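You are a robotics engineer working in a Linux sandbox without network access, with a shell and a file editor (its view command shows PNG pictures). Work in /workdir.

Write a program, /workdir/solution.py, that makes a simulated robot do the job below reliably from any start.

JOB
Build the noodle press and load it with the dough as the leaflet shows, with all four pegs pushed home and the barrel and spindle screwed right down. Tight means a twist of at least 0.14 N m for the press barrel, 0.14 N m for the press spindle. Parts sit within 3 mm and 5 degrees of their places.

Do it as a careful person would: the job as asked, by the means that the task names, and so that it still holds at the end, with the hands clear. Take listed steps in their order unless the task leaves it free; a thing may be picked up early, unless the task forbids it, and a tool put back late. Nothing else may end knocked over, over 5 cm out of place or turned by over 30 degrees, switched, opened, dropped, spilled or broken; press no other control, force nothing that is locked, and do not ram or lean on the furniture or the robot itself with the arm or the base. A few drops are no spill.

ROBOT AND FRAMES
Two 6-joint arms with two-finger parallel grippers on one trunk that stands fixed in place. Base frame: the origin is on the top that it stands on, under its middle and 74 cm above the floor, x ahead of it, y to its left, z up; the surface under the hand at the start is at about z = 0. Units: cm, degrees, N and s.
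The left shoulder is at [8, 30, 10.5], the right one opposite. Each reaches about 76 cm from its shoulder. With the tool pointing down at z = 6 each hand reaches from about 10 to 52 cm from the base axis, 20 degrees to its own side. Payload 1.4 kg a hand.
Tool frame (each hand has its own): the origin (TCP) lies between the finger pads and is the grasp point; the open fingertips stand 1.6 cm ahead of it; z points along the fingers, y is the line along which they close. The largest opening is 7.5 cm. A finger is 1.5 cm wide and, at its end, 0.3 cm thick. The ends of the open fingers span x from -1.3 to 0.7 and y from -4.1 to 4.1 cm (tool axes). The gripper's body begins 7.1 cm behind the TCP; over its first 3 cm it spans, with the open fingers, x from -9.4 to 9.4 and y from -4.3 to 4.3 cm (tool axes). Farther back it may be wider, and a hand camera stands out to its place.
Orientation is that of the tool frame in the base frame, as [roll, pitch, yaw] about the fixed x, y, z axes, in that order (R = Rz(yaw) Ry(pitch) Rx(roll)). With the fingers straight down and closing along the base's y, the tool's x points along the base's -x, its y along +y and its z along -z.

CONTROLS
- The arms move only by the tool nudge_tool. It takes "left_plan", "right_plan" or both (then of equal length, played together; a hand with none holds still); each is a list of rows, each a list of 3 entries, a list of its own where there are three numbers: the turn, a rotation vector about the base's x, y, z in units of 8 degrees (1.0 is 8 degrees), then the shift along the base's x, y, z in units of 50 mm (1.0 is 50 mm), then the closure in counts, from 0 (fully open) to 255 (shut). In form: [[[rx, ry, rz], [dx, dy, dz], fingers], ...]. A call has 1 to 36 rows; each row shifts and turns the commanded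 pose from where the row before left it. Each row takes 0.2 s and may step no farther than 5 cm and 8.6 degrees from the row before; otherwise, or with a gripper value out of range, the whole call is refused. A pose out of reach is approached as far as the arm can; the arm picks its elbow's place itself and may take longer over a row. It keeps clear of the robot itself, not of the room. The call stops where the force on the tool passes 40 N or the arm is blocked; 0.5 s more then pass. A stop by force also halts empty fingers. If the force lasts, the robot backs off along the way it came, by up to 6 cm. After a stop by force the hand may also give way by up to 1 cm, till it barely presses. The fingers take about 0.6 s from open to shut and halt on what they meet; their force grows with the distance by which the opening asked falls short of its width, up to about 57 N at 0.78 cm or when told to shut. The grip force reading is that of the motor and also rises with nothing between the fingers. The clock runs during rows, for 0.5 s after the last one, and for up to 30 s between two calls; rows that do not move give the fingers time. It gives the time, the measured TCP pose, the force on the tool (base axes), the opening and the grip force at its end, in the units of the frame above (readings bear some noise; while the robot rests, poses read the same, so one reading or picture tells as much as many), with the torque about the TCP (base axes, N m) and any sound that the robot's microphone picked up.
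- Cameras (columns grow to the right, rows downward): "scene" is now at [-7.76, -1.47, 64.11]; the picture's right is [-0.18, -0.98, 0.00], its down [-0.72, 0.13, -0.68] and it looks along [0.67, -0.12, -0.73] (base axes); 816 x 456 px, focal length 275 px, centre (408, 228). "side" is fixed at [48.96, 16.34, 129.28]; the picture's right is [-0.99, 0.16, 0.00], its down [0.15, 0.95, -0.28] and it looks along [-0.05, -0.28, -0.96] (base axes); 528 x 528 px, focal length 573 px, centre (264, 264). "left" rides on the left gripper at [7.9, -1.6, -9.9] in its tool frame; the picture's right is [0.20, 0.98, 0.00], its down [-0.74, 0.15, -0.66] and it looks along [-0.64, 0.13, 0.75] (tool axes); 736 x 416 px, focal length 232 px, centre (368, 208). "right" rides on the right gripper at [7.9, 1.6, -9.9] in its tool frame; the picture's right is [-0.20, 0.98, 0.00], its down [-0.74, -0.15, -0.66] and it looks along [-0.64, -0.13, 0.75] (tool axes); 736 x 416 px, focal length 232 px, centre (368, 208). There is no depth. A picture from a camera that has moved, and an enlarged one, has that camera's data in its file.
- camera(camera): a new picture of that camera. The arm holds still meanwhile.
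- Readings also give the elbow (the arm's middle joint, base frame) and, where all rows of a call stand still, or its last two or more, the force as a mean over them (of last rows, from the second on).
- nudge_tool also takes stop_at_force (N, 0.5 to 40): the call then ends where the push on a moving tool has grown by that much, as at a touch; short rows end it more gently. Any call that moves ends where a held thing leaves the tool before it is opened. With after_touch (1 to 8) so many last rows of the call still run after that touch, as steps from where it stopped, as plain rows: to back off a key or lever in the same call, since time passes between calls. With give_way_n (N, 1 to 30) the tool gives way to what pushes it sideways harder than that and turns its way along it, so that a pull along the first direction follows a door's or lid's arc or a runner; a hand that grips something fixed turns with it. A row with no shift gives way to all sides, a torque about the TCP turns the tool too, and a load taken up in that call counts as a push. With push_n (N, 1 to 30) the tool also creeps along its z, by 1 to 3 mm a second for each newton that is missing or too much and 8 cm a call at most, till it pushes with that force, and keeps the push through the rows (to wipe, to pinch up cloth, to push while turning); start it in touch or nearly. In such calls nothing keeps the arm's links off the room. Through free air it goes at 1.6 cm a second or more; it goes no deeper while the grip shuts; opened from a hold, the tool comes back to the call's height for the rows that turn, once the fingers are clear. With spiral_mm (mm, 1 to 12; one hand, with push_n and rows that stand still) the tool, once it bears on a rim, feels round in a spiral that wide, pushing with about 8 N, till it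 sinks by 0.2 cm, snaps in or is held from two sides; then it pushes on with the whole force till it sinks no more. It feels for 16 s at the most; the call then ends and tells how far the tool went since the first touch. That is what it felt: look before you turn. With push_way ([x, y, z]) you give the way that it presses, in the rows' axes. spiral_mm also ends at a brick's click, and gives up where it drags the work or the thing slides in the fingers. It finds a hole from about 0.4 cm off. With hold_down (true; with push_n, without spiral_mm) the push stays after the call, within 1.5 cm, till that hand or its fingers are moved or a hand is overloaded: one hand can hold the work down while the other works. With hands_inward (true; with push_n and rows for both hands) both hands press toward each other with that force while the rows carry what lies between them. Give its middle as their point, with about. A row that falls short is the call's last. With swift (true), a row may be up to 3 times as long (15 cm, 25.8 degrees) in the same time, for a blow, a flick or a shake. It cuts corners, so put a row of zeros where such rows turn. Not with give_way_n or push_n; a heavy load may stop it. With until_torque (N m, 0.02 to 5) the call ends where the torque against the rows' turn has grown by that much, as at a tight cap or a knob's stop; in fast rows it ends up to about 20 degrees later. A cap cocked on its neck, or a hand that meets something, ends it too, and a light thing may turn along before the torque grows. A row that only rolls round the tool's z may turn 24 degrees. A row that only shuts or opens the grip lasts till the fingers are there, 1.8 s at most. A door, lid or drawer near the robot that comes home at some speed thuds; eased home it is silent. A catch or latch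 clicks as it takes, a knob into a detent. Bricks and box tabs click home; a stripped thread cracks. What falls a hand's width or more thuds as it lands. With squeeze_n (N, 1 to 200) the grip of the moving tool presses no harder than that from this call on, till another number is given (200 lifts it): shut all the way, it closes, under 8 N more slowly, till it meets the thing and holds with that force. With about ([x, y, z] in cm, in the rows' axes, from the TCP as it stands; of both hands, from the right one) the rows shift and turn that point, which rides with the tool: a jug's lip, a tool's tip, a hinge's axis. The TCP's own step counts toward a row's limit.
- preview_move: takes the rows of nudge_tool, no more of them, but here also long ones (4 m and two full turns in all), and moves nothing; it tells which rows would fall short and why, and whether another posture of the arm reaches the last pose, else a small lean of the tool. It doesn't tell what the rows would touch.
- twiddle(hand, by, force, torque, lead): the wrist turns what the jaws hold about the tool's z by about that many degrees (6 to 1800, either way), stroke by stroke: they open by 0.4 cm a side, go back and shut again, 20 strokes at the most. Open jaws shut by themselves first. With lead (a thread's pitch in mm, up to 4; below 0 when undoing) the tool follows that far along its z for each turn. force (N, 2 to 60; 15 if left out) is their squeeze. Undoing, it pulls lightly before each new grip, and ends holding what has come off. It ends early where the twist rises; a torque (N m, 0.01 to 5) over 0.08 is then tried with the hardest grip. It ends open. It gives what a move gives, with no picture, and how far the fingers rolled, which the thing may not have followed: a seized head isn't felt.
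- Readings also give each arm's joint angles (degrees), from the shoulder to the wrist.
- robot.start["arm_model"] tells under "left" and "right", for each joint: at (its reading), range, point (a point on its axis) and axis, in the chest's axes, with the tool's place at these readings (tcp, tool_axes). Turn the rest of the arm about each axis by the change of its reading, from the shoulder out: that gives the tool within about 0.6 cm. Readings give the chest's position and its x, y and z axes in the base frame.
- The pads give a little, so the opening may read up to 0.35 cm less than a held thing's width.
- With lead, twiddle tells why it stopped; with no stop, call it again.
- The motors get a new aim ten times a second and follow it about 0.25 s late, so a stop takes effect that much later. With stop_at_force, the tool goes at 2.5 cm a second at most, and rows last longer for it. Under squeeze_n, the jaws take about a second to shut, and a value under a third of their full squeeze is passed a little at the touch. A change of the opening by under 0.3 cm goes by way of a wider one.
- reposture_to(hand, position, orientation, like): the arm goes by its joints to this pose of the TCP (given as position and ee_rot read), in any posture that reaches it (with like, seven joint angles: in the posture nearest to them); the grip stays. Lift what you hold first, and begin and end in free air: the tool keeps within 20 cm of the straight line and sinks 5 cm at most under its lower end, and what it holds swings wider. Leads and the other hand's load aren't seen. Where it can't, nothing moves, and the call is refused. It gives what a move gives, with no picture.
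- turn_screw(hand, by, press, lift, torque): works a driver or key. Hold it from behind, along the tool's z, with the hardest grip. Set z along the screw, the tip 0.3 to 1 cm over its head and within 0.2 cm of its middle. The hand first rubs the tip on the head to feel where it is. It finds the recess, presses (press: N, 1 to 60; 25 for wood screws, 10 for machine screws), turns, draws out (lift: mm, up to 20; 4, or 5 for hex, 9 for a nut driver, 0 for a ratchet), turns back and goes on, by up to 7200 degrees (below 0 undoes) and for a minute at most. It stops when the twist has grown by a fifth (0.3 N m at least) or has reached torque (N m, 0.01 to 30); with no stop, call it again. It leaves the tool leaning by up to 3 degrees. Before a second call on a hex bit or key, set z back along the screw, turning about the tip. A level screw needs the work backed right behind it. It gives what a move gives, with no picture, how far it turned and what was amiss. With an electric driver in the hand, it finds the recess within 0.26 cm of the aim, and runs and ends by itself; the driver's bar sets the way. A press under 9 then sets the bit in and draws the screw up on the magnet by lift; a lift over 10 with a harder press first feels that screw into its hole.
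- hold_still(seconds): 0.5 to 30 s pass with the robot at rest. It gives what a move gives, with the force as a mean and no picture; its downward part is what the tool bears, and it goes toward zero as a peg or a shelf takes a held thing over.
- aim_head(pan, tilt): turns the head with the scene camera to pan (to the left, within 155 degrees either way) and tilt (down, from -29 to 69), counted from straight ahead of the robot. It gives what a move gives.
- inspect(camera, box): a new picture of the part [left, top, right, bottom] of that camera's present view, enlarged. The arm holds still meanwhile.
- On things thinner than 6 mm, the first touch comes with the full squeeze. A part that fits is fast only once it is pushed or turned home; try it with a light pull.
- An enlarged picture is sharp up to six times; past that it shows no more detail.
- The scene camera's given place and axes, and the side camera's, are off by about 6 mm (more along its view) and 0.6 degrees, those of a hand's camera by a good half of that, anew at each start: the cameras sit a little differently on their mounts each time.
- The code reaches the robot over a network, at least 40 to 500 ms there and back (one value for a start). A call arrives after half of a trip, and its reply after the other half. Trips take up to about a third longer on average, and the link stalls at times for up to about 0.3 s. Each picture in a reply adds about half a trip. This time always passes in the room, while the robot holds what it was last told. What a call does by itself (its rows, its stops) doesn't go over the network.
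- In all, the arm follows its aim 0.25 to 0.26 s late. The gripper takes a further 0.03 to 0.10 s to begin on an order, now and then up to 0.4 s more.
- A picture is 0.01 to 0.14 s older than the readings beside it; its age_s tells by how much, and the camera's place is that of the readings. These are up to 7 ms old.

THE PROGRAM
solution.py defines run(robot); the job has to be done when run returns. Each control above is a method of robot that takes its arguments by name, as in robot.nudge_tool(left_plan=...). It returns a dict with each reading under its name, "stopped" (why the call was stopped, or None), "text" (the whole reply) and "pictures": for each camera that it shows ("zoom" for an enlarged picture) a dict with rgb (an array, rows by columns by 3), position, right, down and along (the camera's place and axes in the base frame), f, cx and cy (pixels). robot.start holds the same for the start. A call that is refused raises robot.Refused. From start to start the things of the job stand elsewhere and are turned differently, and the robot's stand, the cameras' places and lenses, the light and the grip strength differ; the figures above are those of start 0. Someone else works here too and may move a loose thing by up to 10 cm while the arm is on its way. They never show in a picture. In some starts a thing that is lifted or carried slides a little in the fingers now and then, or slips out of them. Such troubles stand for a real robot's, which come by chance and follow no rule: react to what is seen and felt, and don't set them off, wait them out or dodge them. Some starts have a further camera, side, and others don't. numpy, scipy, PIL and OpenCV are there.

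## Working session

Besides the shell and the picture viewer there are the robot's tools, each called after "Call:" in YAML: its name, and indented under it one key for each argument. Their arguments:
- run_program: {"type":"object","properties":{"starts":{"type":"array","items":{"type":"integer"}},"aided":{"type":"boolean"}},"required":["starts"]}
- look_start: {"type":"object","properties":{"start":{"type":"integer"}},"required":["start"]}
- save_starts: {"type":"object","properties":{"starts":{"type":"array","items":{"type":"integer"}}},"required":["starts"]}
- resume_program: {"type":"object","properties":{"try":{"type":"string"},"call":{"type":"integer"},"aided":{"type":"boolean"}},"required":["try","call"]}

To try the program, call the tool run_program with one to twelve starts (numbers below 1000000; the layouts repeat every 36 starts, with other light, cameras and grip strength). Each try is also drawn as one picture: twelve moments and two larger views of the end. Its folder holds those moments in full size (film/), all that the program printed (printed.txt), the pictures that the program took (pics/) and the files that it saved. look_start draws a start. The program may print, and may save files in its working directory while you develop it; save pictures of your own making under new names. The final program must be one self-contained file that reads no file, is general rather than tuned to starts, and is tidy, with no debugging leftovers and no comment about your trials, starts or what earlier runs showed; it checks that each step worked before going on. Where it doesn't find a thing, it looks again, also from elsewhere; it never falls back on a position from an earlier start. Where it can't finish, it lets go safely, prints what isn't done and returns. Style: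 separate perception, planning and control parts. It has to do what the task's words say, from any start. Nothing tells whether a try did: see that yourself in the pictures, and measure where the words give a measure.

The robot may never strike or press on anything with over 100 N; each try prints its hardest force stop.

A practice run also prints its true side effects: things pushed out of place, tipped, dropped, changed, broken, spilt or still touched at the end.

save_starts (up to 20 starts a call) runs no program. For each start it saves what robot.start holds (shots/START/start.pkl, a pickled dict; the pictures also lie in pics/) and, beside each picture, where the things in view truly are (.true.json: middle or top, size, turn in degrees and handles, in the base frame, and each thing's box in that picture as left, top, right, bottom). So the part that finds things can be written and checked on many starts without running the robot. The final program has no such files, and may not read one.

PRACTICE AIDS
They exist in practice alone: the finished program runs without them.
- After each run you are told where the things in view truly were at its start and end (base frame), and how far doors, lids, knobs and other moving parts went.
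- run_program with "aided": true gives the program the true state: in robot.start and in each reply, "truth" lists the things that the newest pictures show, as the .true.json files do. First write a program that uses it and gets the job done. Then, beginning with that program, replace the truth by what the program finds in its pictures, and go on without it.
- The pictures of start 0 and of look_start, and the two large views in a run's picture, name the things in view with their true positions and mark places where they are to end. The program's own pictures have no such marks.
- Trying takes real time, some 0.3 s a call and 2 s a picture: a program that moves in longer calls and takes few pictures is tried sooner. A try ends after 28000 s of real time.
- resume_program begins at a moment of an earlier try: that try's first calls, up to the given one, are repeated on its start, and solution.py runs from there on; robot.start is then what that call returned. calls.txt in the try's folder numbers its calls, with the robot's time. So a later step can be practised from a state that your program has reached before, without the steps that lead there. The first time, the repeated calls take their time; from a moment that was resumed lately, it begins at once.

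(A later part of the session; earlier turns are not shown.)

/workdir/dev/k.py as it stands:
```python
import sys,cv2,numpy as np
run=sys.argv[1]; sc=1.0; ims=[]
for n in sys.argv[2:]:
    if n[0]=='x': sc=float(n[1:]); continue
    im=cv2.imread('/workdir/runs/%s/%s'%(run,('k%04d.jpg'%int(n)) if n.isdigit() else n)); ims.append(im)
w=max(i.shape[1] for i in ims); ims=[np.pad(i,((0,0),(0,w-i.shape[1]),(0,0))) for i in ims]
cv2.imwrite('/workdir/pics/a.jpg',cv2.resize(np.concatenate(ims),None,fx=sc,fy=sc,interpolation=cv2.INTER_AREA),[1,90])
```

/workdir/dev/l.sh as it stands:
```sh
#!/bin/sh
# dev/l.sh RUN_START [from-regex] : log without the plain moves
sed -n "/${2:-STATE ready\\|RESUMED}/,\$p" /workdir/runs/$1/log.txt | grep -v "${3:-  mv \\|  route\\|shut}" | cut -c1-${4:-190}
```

```bash
cd /workdir; dev/l.sh 035_start4 "RESUMED" "route\|mv \|shut\|CHECK" 200 | head -60; dev/l.sh 035_start4 "STROKE 14" "route" 200 | head -70
```

```text
#964 t1973 RESUMED /workdir/runs/034_start4/st_s13.pkl 0.30
#964 t1973 TURNING left 285.00 195.00 2.12 55.00
#977 t1998 STROKE 0 20.65 1.22 0.08 0.07 (38.33 4.80 0.02 y89.1 t0.2) w 6.01
#985 t2018 STROKE 1 89.61 1.21 0.07 0.07 (38.23 4.78 -0.01 y87.9 t0.2) w 2.95
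#994 t2042 STROKE 2 89.17 1.10 0.04 0.00 (38.36 4.63 0.00 y88.9 t0.2) w 6.01
#1002 t2062 STROKE 3 90.00 1.07 0.02 0.00 (38.30 4.73 0.00 y89.2 t0.1) w 2.95
#1009 t2076 STROKE 4 18.78 0.96 0.04 0.05 (38.31 4.69 0.01 y88.6 t0.1) w 2.92
#1018 t2096 STROKE 5 76.85 0.97 0.00 -0.03 (38.28 4.75 -0.00 y88.7 t0.1) w 5.98
#1026 t2116 STROKE 6 89.31 0.92 -0.03 -0.05 (38.25 4.77 -0.00 y88.4 t0.1) w 2.95
#1035 t2137 STROKE 7 89.66 0.85 0.03 0.01 (38.25 4.76 -0.01 y88.4 t0.1) w 6.01
#1043 t2157 STROKE 8 90.00 0.77 0.04 0.04 (38.28 4.79 -0.01 y88.4 t0.1) w 2.95
#1053 t2184 STROKE 9 16.70 0.70 0.03 0.02 (38.26 4.77 -0.01 y88.4 t0.1) w 2.92
#1061 t2202 STROKE 10 77.63 0.68 0.03 -0.02 (38.25 4.74 -0.01 y88.5 t0.1) w 5.98
#1069 t2222 STROKE 11 89.68 0.62 0.05 0.05 (38.28 4.75 -0.00 y88.4 t0.1) w 2.95
#1076 t2239 STROKE 12 89.18 0.55 0.06 0.05 (38.25 4.73 -0.01 y88.4 t0.1) w 6.01
#1084 t2262 STROKE 13 89.08 0.47 0.09 0.08 (38.27 4.75 -0.01 y88.3 t0.1) w 2.95
#1090 t2274 STOPPED stopped in row 7 (left hand): the torque grew by the amount asked; the commanded pose is now the measured one
#1090 t2274 TEXT ['stopped in row 7 (left hand): the torque grew by the amount asked; the commanded pose is now the measured one']
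#1090 t2274 STOP stopped in row 7 (left hand): the torque grew by the amount asked; the commanded pose is now the measured one
#1091 t2276 STROKE 14 12.80 0.36 -0.04 -0.05 (38.30 4.70 0.01 y88.6 t0.1) w 2.92
#1097 t2286 STOPPED stopped in row 3 (left hand): the torque grew by the amount asked; the commanded pose is now the measured one
#1097 t2286 TEXT ['stopped in row 3 (left hand): the torque grew by the amount asked; the commanded pose is now the measured one']
#1097 t2286 STOP stopped in row 3 (left hand): the torque grew by the amount asked; the commanded pose is now the measured one
#1098 t2288 STROKE 15 1.07 0.37 -0.13 -0.12 (38.28 4.74 -0.01 y88.7 t0.1) w 5.98
#1104 t2296 STOPPED stopped in row 4 (left hand): the torque grew by the amount asked; the commanded pose is now the measured one
#1104 t2296 TEXT ['stopped in row 4 (left hand): the torque grew by the amount asked; the commanded pose is now the measured one']
#1104 t2296 STOP stopped in row 4 (left hand): the torque grew by the amount asked; the commanded pose is now the measured one
#1105 t2297 STROKE 16 2.64 0.38 -0.17 -0.16 (38.31 4.76 -0.00 y88.6 t0.1) w 5.98
#1111 t2305 STOPPED stopped in row 3 (left hand): the torque grew by the amount asked; the commanded pose is now the measured one
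#1111 t2305 TEXT ['stopped in row 3 (left hand): the torque grew by the amount asked; the commanded pose is now the measured one']
#1111 t2305 STOP stopped in row 3 (left hand): the torque grew by the amount asked; the commanded pose is now the measured one
#1112 t2306 STROKE 17 1.35 0.37 -0.06 0.00 (38.34 4.84 -0.01 y88.7 t0.1) w 5.98
#1118 t2314 STOPPED stopped in row 3 (left hand): the torque grew by the amount asked; the commanded pose is now the measured one
#1118 t2314 TEXT ['stopped in row 3 (left hand): the torque grew by the amount asked; the commanded pose is now the measured one']
#1118 t2314 STOP stopped in row 3 (left hand): the torque grew by the amount asked; the commanded pose is now the measured one
#1119 t2315 STROKE 18 1.40 0.37 -0.04 -0.02 (38.34 4.84 -0.01 y88.5 t0.1) w 5.98
#1125 t2322 STOPPED stopped in row 3 (left hand): the torque grew by the amount asked; the commanded pose is now the measured one
#1125 t2322 TEXT ['stopped in row 3 (left hand): the torque grew by the amount asked; the commanded pose is now the measured one']
#1125 t2322 STOP stopped in row 3 (left hand): the torque grew by the amount asked; the commanded pose is now the measured one
#1126 t2324 STROKE 19 1.47 0.37 -0.17 -0.14 (38.31 4.83 -0.00 y88.5 t0.0) w 5.98
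#1132 t2331 STOPPED stopped in row 3 (left hand): the torque grew by the amount asked; the commanded pose is now the measured one
#1132 t2331 TEXT ['stopped in row 3 (left hand): the torque grew by the amount asked; the commanded pose is now the measured one']
#1132 t2331 STOP stopped in row 3 (left hand): the torque grew by the amount asked; the commanded pose is now the measured one
#1133 t2333 STROKE 20 0.85 0.37 -0.04 -0.01 (38.29 4.77 -0.00 y88.3 t0.1) w 5.98
#1139 t2340 STOPPED stopped in row 4 (left hand): the torque grew by the amount asked; the commanded pose is now the measured one
#1139 t2340 TEXT ['stopped in row 4 (left hand): the torque grew by the amount asked; the commanded pose is now the measured one']
#1139 t2340 STOP stopped in row 4 (left hand): the torque grew by the amount asked; the commanded pose is now the measured one
#1140 t2342 STROKE 21 1.12 0.37 -0.01 -0.02 (38.26 4.85 0.00 y88.5 t0.1) w 5.98
#1146 t2349 STOPPED stopped in row 3 (left hand): the torque grew by the amount asked; the commanded pose is now the measured one
#1146 t2349 TEXT ['stopped in row 3 (left hand): the torque grew by the amount asked; the commanded pose is now the measured one']
#1146 t2349 STOP stopped in row 3 (left hand): the torque grew by the amount asked; the commanded pose is now the measured one
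#1147 t2351 STROKE 22 0.27 0.37 0.07 0.05 (38.26 4.80 -0.00 y88.5 t0.0) w 5.98
#1153 t2358 STOPPED stopped in row 3 (left hand): the torque grew by the amount asked; the commanded pose is now the measured one
#1153 t2358 TEXT ['stopped in row 3 (left hand): the torque grew by the amount asked; the commanded pose is now the measured one']
#1153 t2358 STOP stopped in row 3 (left hand): the torque grew by the amount asked; the commanded pose is now the measured one
#1154 t2360 STROKE 23 0.09 0.37 -0.02 -0.02 (38.24 4.77 -0.00 y88.3 t0.0) w 5.98
#1160 t2367 STOPPED stopped in row 3 (left hand): the torque grew by the amount asked; the commanded pose is now the measured one
#1160 t2367 TEXT ['stopped in row 3 (left hand): the torque grew by the amount asked; the commanded pose is now the measured one']
#1160 t2367 STOP stopped in row 3 (left hand): the torque grew by the amount asked; the commanded pose is now the measured one
#1161 t2368 STROKE 24 0.79 0.37 0.01 0.03 (38.23 4.84 0.00 y88.5 t0.0) w 5.98
#1091 t2276 STROKE 14 12.80 0.36 -0.04 -0.05 (38.30 4.70 0.01 y88.6 t0.1) w 2.92
#1092 t2280    mv l free (37.88 4.79 26.81 y-172.4 t124.7) miss [0.00 0.08 0.05 | -0.0 -0.3 -0.0] F [-0.1, 0.5, -0.3] M [0.0, -0.01, 0.02] op 7.24 
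#1094 t2280   CHECK k1094 spindle q mera=0.74 sure=0.76 sure=0.78 [0.01 -0.15 0.03 | -0.0 0.1 -0.1] (0.00 -0.16 20.30 y8.8 t0.1)
#1095 t2283    mv l free (38.04 4.68 26.70 y-173.1 t125.3) miss [-0.03 -0.01 -0.06 | 0.3 0.2 0.0] F [-0.7, 1.6, -0.5] M [-0.01, -0.01, 0.01] op 7.24 
#1096 t2285    shut left (11,) 5.98 13.20
#1097 t2286 STOPPED stopped in row 3 (left hand): the torque grew by the amount asked; the commanded pose is now the measured one
#1097 t2286 TEXT ['stopped in row 3 (left hand): the torque grew by the amount asked; the commanded pose is now the measured one']
#1097 t2286 STOP stopped in row 3 (left hand): the torque grew by the amount asked; the commanded pose is now the measured one
#1098 t2288 STROKE 15 1.07 0.37 -0.13 -0.12 (38.28 4.74 -0.01 y88.7 t0.1) w 5.98
#1099 t2289    mv l free (38.11 4.84 26.75 y-173.2 t125.0) miss [0.04 0.14 -0.01 | 0.2 -0.1 0.6] F [0.4, 1.3, 0.2] M [0.0, 0.01, 0.0] op 7.20 
#1101 t2289   CHECK k1101 spindle q mera=0.75 sure=0.77 sure=0.78 [0.00 -0.01 0.00 | -0.0 0.0 -0.3] (0.00 -0.17 20.31 y7.4 t0.0)
#1102 t2292    mv l free (38.17 4.75 26.67 y-173.4 t124.7) miss [0.11 0.01 -0.09 | -0.0 -0.2 0.4] F [1.3, -1.1, 2.1] M [0.01, 0.0, 0.0] op 7.20 
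#1103 t2294    shut left (11,) 5.98 14.20
#1104 t2296 STOPPED stopped in row 4 (left hand): the torque grew by the amount asked; the commanded pose is now the measured one
#1104 t2296 TEXT ['stopped in row 4 (left hand): the torque grew by the amount asked; the commanded pose is now the measured one']
#1104 t2296 STOP stopped in row 4 (left hand): the torque grew by the amount asked; the commanded pose is now the measured one
#1105 t2297 STROKE 16 2.64 0.38 -0.17 -0.16 (38.31 4.76 -0.00 y88.6 t0.1) w 5.98
#1106 t2298    mv l free (38.14 5.02 26.84 y-175.7 t125.0) miss [0.08 0.26 0.08 | 0.0 0.0 0.8] F [-1.5, 2.2, -2.3] M [-0.07, -0.04, 0.02] op 7.16 
#1108 t2298   CHECK k1108 spindle q mera=0.75 sure=0.76 sure=0.76 [0.01 -0.02 -0.00 | 0.1 0.0 -0.0] (0.01 -0.18 20.30 y4.8 t0.1)
#1109 t2301    mv l free (38.18 4.95 26.80 y-176.3 t124.9) miss [0.03 0.09 0.05 | 0.1 -0.1 0.3] F [-0.2, -0.4, -0.2] M [0.01, -0.02, 0.01] op 7.16 
#1110 t2303    shut left (11,) 5.98 11.10
#1111 t2305 STOPPED stopped in row 3 (left hand): the torque grew by the amount asked; the commanded pose is now the measured one
#1111 t2305 TEXT ['stopped in row 3 (left hand): the torque grew by the amount asked; the commanded pose is now the measured one']
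#1111 t2305 STOP stopped in row 3 (left hand): the torque grew by the amount asked; the commanded pose is now the measured one
#1112 t2306 STROKE 17 1.35 0.37 -0.06 0.00 (38.34 4.84 -0.01 y88.7 t0.1) w 5.98
#1113 t2307    mv l free (38.07 4.93 26.81 y-177.4 t125.0) miss [-0.08 0.06 0.06 | -0.1 -0.1 0.2] F [-0.4, 0.3, -0.5] M [0.02, -0.01, -0.01] op 7.20 
#1115 t2307   CHECK k1115 spindle q mera=0.76 sure=0.77 sure=0.76 [0.01 -0.00 -0.00 | 0.0 0.0 0.1] (0.02 -0.19 20.30 y3.5 t0.0)
#1116 t2310    mv l free (38.07 4.93 26.84 y-177.5 t125.0) miss [-0.06 0.06 0.09 | -0.1 -0.1 0.3] F [0.3, 0.7, -0.1] M [0.01, -0.02, -0.02] op 7.20 
#1117 t2312    shut left (11,) 5.98 15.00
#1118 t2314 STOPPED stopped in row 3 (left hand): the torque grew by the amount asked; the commanded pose is now the measured one
#1118 t2314 TEXT ['stopped in row 3 (left hand): the torque grew by the amount asked; the commanded pose is now the measured one']
#1118 t2314 STOP stopped in row 3 (left hand): the torque grew by the amount asked; the commanded pose is now the measured one
#1119 t2315 STROKE 18 1.40 0.37 -0.04 -0.02 (38.34 4.84 -0.01 y88.5 t0.1) w 5.98
#1120 t2316    mv l free (38.17 5.02 26.97 y-178.8 t124.7) miss [0.03 0.14 0.22 | 0.0 -0.3 0.5] F [-0.5, -0.8, 0.3] M [0.02, 0.0, 0.01] op 7.16 
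#1122 t2316   CHECK k1122 spindle q mera=0.76 sure=0.77 sure=0.80 [-0.00 -0.04 0.00 | -0.6 -0.0 -0.4] (0.02 -0.23 20.30 y1.7 t0.6)
#1123 t2319    mv l free (38.16 4.81 26.60 y-179.9 t125.2) miss [0.03 -0.05 -0.15 | 0.2 0.2 0.1] F [-0.3, 0.5, -0.7] M [0.02, 0.01, 0.0] op 7.16 
#1124 t2321    shut left (11,) 5.98 13.10
#1125 t2322 STOPPED stopped in row 3 (left hand): the torque grew by the amount asked; the commanded pose is now the measured one
#1125 t2322 TEXT ['stopped in row 3 (left hand): the torque grew by the amount asked; the commanded pose is now the measured one']
#1125 t2322 STOP stopped in row 3 (left hand): the torque grew by the amount asked; the commanded pose is now the measured one
#1126 t2324 STROKE 19 1.47 0.37 -0.17 -0.14 (38.31 4.83 -0.00 y88.5 t0.0) w 5.98
#1127 t2325    mv l free (38.17 4.93 26.89 y179.9 t125.0) miss [0.04 0.07 0.14 | -0.2 0.0 0.8] F [-0.8, 0.4, 0.1] M [0.0, 0.01, 0.01] op 7.20 
#1129 t2325   CHECK k1129 spindle q mera=0.75 sure=0.76 sure=0.80 [0.01 -0.03 -0.00 | -0.6 -0.0 0.1] (0.02 -0.26 20.30 y0.3 t0.6)
#1130 t2328    mv l free (38.19 4.89 26.74 y179.1 t125.1) miss [0.07 0.07 -0.01 | 0.2 0.1 0.6] F [0.6, -0.4, 1.1] M [-0.03, 0.05, 0.01] op 7.20 
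#1131 t2330    shut left (11,) 5.98 14.50
#1132 t2331 STOPPED stopped in row 3 (left hand): the torque grew by the amount asked; the commanded pose is now the measured one
#1132 t2331 TEXT ['stopped in row 3 (left hand): the torque grew by the amount asked; the commanded pose is now the measured one']
#1132 t2331 STOP stopped in row 3 (left hand): the torque grew by the amount asked; the commanded pose is now the measured one
#1133 t2333 STROKE 20 0.85 0.37 -0.04 -0.01 (38.29 4.77 -0.00 y88.3 t0.1) w 5.98
#1134 t2334    mv l free (38.14 4.92 26.72 y178.1 t125.1) miss [0.01 0.09 -0.04 | 0.1 0.2 0.3] F [-1.0, 1.8, -0.6] M [-0.01, 0.0, -0.01] op 7.16 
#1136 t2334   CHECK k1136 spindle q mera=0.75 sure=0.76 sure=0.76 [-0.00 0.04 -0.01 | -0.0 -0.0 -0.3] (0.02 -0.22 20.30 y-0.8 t0.0)
#1137 t2336    mv l free (38.12 4.94 26.77 y177.9 t125.4) miss [0.03 0.08 0.01 | -0.1 0.3 0.2] F [-0.4, 0.9, -1.7] M [-0.02, 0.0, 0.03] op 7.16 
#1138 t2339    shut left (11,) 5.98 13.80
#1139 t2340 STOPPED stopped in row 4 (left hand): the torque grew by the amount asked; the commanded pose is now the measured one
#1139 t2340 TEXT ['stopped in row 4 (left hand): the torque grew by the amount asked; the commanded pose is now the measured one']
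#1139 t2340 STOP stopped in row 4 (left hand): the torque grew by the amount asked; the commanded pose is now the measured one
#1140 t2342 STROKE 21 1.12 0.37 -0.01 -0.02 (38.26 4.85 0.00 y88.5 t0.1) w 5.98
#1141 t2343    mv l free (38.02 4.87 26.67 y176.0 t125.1) miss [-0.07 0.00 -0.08 | 0.2 0.1 -0.1] F [-1.3, 0.1, -0.8] M [-0.01, 0.04, 0.0] op 7.20 
#1143 t2343   CHECK k1143 spindle q mera=0.76 sure=0.76 sure=0.77 [-0.02 0.04 0.00 | 0.1 0.0 0.4] (0.01 -0.18 20.30 y-1.5 t0.1)
#1144 t2346    mv l free (38.07 4.85 26.77 y176.7 t125.2) miss [0.04 0.04 0.02 | 0.1 0.2 -0.1] F [0.1, 1.3, -1.2] M [-0.01, -0.02, -0.01] op 7.20 
#1145 t2348    shut left (11,) 5.98 14.10
#1146 t2349 STOPPED stopped in row 3 (left hand): the torque grew by the amount asked; the commanded pose is now the measured one
#1146 t2349 TEXT ['stopped in row 3 (left hand): the torque grew by the amount asked; the commanded pose is now the measured one']
#1146 t2349 STOP stopped in row 3 (left hand): the torque grew by the amount asked; the commanded pose is now the measured one
#1147 t2351 STROKE 22 0.27 0.37 0.07 0.05 (38.26 4.80 -0.00 y88.5 t0.0) w 5.98
#1148 t2352    mv l free (38.08 4.89 26.78 y176.5 t125.2) miss [0.05 0.07 0.03 | 0.2 0.2 0.0] F [0.1, 0.4, -0.8] M [-0.02, -0.02, 0.0] op 7.16 
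#1150 t2352   CHECK k1150 spindle q mera=0.76 sure=0.76 sure=0.76 [-0.01 0.00 0.00 | 0.1 0.0 0.4] (-0.00 -0.18 20.30 y-1.4 t0.1)
#1151 t2355    mv l free (38.08 4.88 26.78 y176.5 t125.2) miss [0.06 0.08 0.03 | 0.2 0.1 -0.2] F [-0.7, 0.5, -0.5] M [0.0, 0.0, 0.01] op 7.16 
#1152 t2357    shut left (11,) 5.98 13.30
#1153 t2358 STOPPED stopped in row 3 (left hand): the torque grew by the amount asked; the commanded pose is now the measured one
```

```bash
cd /workdir; grep -h "dough" runs/025_start4/log.txt | cut -c1-170 | head; grep -n "STATE\|MISHAP\|LOOK" runs/025_start4/log.txt | sed -n '1,60p' | cut -c1-200 | awk '/t07/,/s08/'
```

```text
#633 t1325  PLAN right dough (30.22 -44.12 -0.08 y-48.8 t0.2) cost 2.9 grip 3 tool tilt 45 head -94 put None cpu 0.0
#637 t1333   LOOK k0637 right True q mera=0.81 sure=0.82 tool [0.03 -0.15 -0.19 | -0.0 0.4 -0.1] dough[-0.12 -0.14 -0.02 | 0.1 -0.0 -0.0]  cpu 0.1
#655 t1375  WIGGLE dough 3.06 dist 3.47
#656 t1376  PUSHED dough False dist 3.67
#670 t1400  WIGGLE dough 3.22 dist 4.09
#671 t1401  PUSHED dough False dist 4.10
#677 t1412  WIGGLE dough 3.21 dist 4.11
#678 t1413  PUSHED dough False dist 4.07
#679 t1415 MISHAP Mishap the dough does not go in insert < fit_part < insist
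#695 t1436   REVIEW missing ['dough'] cpu 0.4
```

```bash
cd /workdir; sed -n '/PLAN right dough/,/STATE s08/p' runs/025_start4/log.txt | grep -v "mv . free\|route\|mv shake" | cut -c1-210 | head -60; ls runs/025_start4/k06[4-7]*
```

```text
#633 t1325  PLAN right dough (30.22 -44.12 -0.08 y-48.8 t0.2) cost 2.9 grip 3 tool tilt 45 head -94 put None cpu 0.0
#637 t1333   LOOK k0637 right True q mera=0.81 sure=0.82 tool [0.03 -0.15 -0.19 | -0.0 0.4 -0.1] dough[-0.12 -0.14 -0.02 | 0.1 -0.0 -0.0]  cpu 0.1
#642 t1345    shut right (2.5,) 3.02 3.70
#646 t1356   LOOK k0646 right True q held=0.59 mera=0.78 sure=0.82 tool [0.10 0.09 -0.14 | -0.1 -0.0 0.0] base[-0.08 -0.10 0.01 | -0.0 -0.0 0.1] held [-0.42 -0.00 0.32 | -0.3 -0.3 0.2] cpu 0.2
#650 t1361   LOOK k0650 right True q held=0.61 mera=0.79 sure=0.83 tool [-0.03 0.03 0.04 | 0.1 0.0 0.1] base[0.07 -0.05 -0.02 | -0.0 -0.0 -0.2] held [-0.01 -0.01 0.02 | 0.0 -0.1 -0.0] cpu 0.2
#654 t1371    mv r CONT (37.43 4.66 19.08 y-167.0 t134.2) miss [0.16 0.17 0.76 | 0.9 -1.1 -0.2] F [0.2, -2.2, 0.9] M [0.02, 0.03, 0.02] op 3.02 
#655 t1375    mv r CONT (37.79 4.67 18.49 y-167.4 t134.2) miss [0.52 0.18 0.39 | 1.0 -1.1 -0.5] F [0.7, 0.8, -0.3] M [0.01, -0.03, 0.0] op 3.02 
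#655 t1375  WIGGLE dough 3.06 dist 3.47
#656 t1376    mv r CONT (37.71 4.58 18.70 y-167.2 t134.4) miss [0.44 0.09 0.38 | 0.8 -0.9 -0.5] F [0.1, -0.9, -0.3] M [-0.01, -0.03, -0.02] op 3.02 
#656 t1376  PUSHED dough False dist 3.67
#659 t1378   LOOK k0659 right True q held=0.59 mera=0.79 sure=0.82 tool [0.04 -0.01 -0.00 | 0.0 0.0 0.0] base[-0.05 0.04 0.01 | 0.0 0.0 0.2] held [-0.70 -0.29 0.71 | 3.6 -12.7 -7.1] cpu 0.2
#662 t1382   LOOK k0662 right True q held=0.64 mera=0.77 sure=0.79 tool [-0.06 0.09 -0.04 | -0.0 0.1 0.1] base[0.05 -0.06 0.02 | -0.1 -0.0 -0.3] held [0.02 -0.02 0.15 | -1.0 11.3 1.1] cpu 0.2
#666 t1389   LOOK k0666 right True q held=0.61 mera=0.80 sure=0.81 tool [0.05 -0.02 -0.03 | 0.0 -0.1 0.1] base[-0.06 -0.01 -0.01 | 0.0 0.0 0.2] held [-0.02 0.01 0.01 | -0.5 0.3 0.5] cpu 0.2
#669 t1396    mv r CONT (36.46 4.63 19.44 y-175.1 t135.2) miss [0.29 0.23 0.90 | 1.1 -1.1 -0.2] F [-0.1, 0.6, 1.8] M [0.03, 0.02, 0.01] op 3.02 
#670 t1400    mv r CONT (36.71 4.58 19.29 y-175.9 t134.8) miss [0.54 0.19 0.80 | 1.3 -1.5 -0.8] F [0.6, -1.3, 0.6] M [0.01, 0.0, -0.02] op 3.02 
#670 t1400  WIGGLE dough 3.22 dist 4.09
#671 t1401    mv r CONT (36.68 4.55 19.30 y-175.8 t134.9) miss [0.51 0.16 0.76 | 1.2 -1.4 -0.8] F [-0.1, 0.4, -0.2] M [0.02, -0.03, -0.04] op 3.02 
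#671 t1401  PUSHED dough False dist 4.10
#674 t1403   LOOK k0674 right True q held=0.61 mera=0.80 sure=0.81 tool [0.02 -0.01 0.01 | -0.0 -0.0 0.0] base[0.00 -0.02 0.00 | -0.0 -0.0 0.0] held [0.01 0.01 -0.02 | -0.4 0.1 0.4] cpu 0.2
#676 t1408    mv r CONT (36.40 4.52 19.42 y-174.3 t135.0) miss [0.23 0.11 0.89 | 1.0 -1.3 -0.1] F [1.8, 1.2, 2.0] M [-0.01, 0.0, 0.01] op 3.02 
#677 t1412    mv r CONT (36.70 4.66 19.30 y-175.2 t134.5) miss [0.52 0.25 0.82 | 1.5 -1.7 -0.5] F [-0.1, -1.3, -0.8] M [0.02, -0.03, -0.04] op 3.02 
#677 t1412  WIGGLE dough 3.21 dist 4.11
#678 t1413    mv r CONT (36.73 4.58 19.27 y-175.2 t134.7) miss [0.56 0.17 0.74 | 1.4 -1.5 -0.5] F [-0.3, -1.4, -0.4] M [0.0, -0.02, 0.0] op 3.02 
#678 t1413  PUSHED dough False dist 4.07
#679 t1415 MISHAP Mishap the dough does not go in insert < fit_part < insist
#682 t1422   LOOK k0682 right True q held=0.68 mera=0.74 tool [0.06 0.03 -0.16 | 0.1 -0.3 -0.1]  held [-0.11 0.01 0.16 | 0.3 -1.1 -0.3] cpu 0.1
#684 t1426    mv r CONT (15.20 1.65 2.96 y-127.6 t137.7) miss [-0.01 0.02 0.07 | 0.0 0.3 -0.1] F [0.4, 0.3, -0.2] M [0.03, -0.01, 0.01] op 3.02 
#685 t1427    mv r CONT (15.18 1.62 2.88 y-127.7 t137.6) miss [-0.02 -0.02 -0.02 | 0.2 0.3 -0.1] F [-0.6, 0.9, 1.3] M [-0.05, 0.0, -0.02] op 3.02 
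#695 t1436   REVIEW missing ['dough'] cpu 0.4
#695 t1436   FOUND [('dough', '(14.57 1.36 -0.04 y2.7 t0.0)')] cpu 0.5
#695 t1436  PLAN left dough (14.57 1.36 -0.04 y2.7 t0.0) cost 2.6 grip 2 tool tilt 32 head -132 put None cpu 0.1
#698 t1448   LOOK k0698 left True q mera=0.77 sure=0.80 tool [0.10 0.24 0.10 | 0.2 0.1 -0.0] dough[-0.26 -0.09 -0.08 | 0.2 -0.1 0.0]  cpu 0.1
#701 t1450   LOOK k0701 left True q mera=0.77 sure=0.79 tool [0.04 0.06 -0.06 | -0.0 0.0 -0.1] dough[0.04 0.04 -0.02 | 0.1 -0.1 0.0]  cpu 0.1
#709 t1468    shut left (2.5,) 2.70 6.30
#710 t1470 MISHAP Mishap the dough cannot be fitted as it is held insert < fit_part < insist
#713 t1476   LOOK k0713 left True q held=0.57 mera=0.74 tool [0.00 0.13 -0.13 | -0.3 0.0 0.0]  held [-0.81 -0.02 0.76 | 3.0 -15.9 -10.5] cpu 0.1
#715 t1482    mv l CONT (12.83 0.53 3.34 y64.6 t163.5) miss [-0.06 -0.20 0.11 | 0.2 -0.1 -0.1] F [0.2, 0.9, -0.5] M [0.03, 0.01, -0.02] op 2.70 
#716 t1483    mv l CONT (12.85 0.60 3.24 y64.6 t163.6) miss [-0.04 -0.12 0.01 | 0.3 -0.2 -0.1] F [-0.1, 0.2, 0.0] M [0.0, 0.06, 0.0] op 2.70 
#726 t1494   REVIEW missing [] cpu 0.3
#726 t1494   FOUND [] cpu 0.0
#726 t1494  PLAN left dough (13.35 1.30 -0.00 y-105.0 t0.0) cost 2.6 grip 2 tool tilt 32 head -150 put None cpu 0.1
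#729 t1505   LOOK k0729 left True q mera=0.73 sure=0.65 tool [0.15 0.13 0.27 | 0.3 0.4 0.2] dough[-0.18 -0.28 -0.09 | 0.0 -0.2 0.0]  cpu 0.2
#732 t1508   LOOK k0732 left True q mera=0.72 sure=0.65 tool [0.04 0.05 -0.02 | 0.0 0.1 -0.0] dough[0.05 -0.00 -0.03 | 0.0 -0.1 0.0]  cpu 0.2
#738 t1522    shut left (2.5,) 2.88 3.80
#742 t1533   LOOK k0742 left True q held=0.42 mera=0.74 sure=0.79 tool [-0.10 -0.11 -0.03 | -0.2 -0.1 -0.2] base[0.03 0.15 0.04 | -0.3 -0.1 -0.2] held [0.12 -0.10 -0.26 | -0.4 -0.3 0.2] cpu 0.2
#745 t1535   LOOK k0745 left True q held=0.47 mera=0.74 sure=0.76 tool [0.02 0.01 -0.01 | 0.0 0.0 -0.0] base[-0.00 0.02 -0.01 | -0.0 -0.0 -0.0] held [1.54 -0.20 -0.62 | -0.5 6.1 -2.9] cpu 0.3
#748 t1539   LOOK k0748 left True q held=0.46 mera=0.72 sure=0.80 tool [0.06 0.03 -0.03 | -0.0 0.0 0.1] base[-0.04 -0.08 0.02 | 0.1 -0.0 0.0] held [-1.36 0.04 0.33 | -3.3 -5.6 -7.0] cpu 0.3
#751 t1543   LOOK k0751 left True q held=0.49 mera=0.75 sure=0.80 tool [-0.03 -0.01 0.04 | -0.1 -0.0 -0.0] base[0.00 0.06 -0.01 | -0.0 0.2 0.1] held [-0.13 0.01 0.18 | 0.1 0.3 -0.1] cpu 0.3
#755 t1553    mv l CONT (38.31 5.01 18.47 y151.9 t147.5) miss [0.06 -0.10 0.06 | -0.1 0.0 -0.0] F [0.3, -0.8, 1.0] M [-0.06, -0.01, 0.0] op 2.88 
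#755 t1553  PUSHED dough True dist 3.33
#756 t1554    mv l CONT (38.33 5.03 18.61 y151.9 t147.5) miss [0.08 -0.07 0.14 | -0.1 0.0 -0.0] F [0.9, 0.1, -0.5] M [0.0, -0.04, -0.02] op 2.88 
#757 t1555    mv l CONT (38.33 5.03 18.64 y151.9 t147.4) miss [0.07 -0.07 0.16 | -0.2 -0.0 -0.1] F [0.4, -0.2, -0.9] M [-0.02, 0.0, -0.01] op 2.88 
#761 t1559   CHECK k0761 dough q mera=0.75 sure=0.77 sure=0.00 [-0.00 0.00 -0.00 | -0.0 0.0 0.0] (-0.00 0.00 12.33 y-105.0 t0.0)
#761 t1559 STATE s08 real 521
runs/025_start4/k0646.jpg
runs/025_start4/k0650.jpg
runs/025_start4/k0659.jpg
runs/025_start4/k0662.jpg
runs/025_start4/k0666.jpg
runs/025_start4/k0674.jpg
```

```bash
cd /workdir; export OMP_NUM_THREADS=1; python dev/k.py 025_start4 646 742
```

```text
(no output)
```

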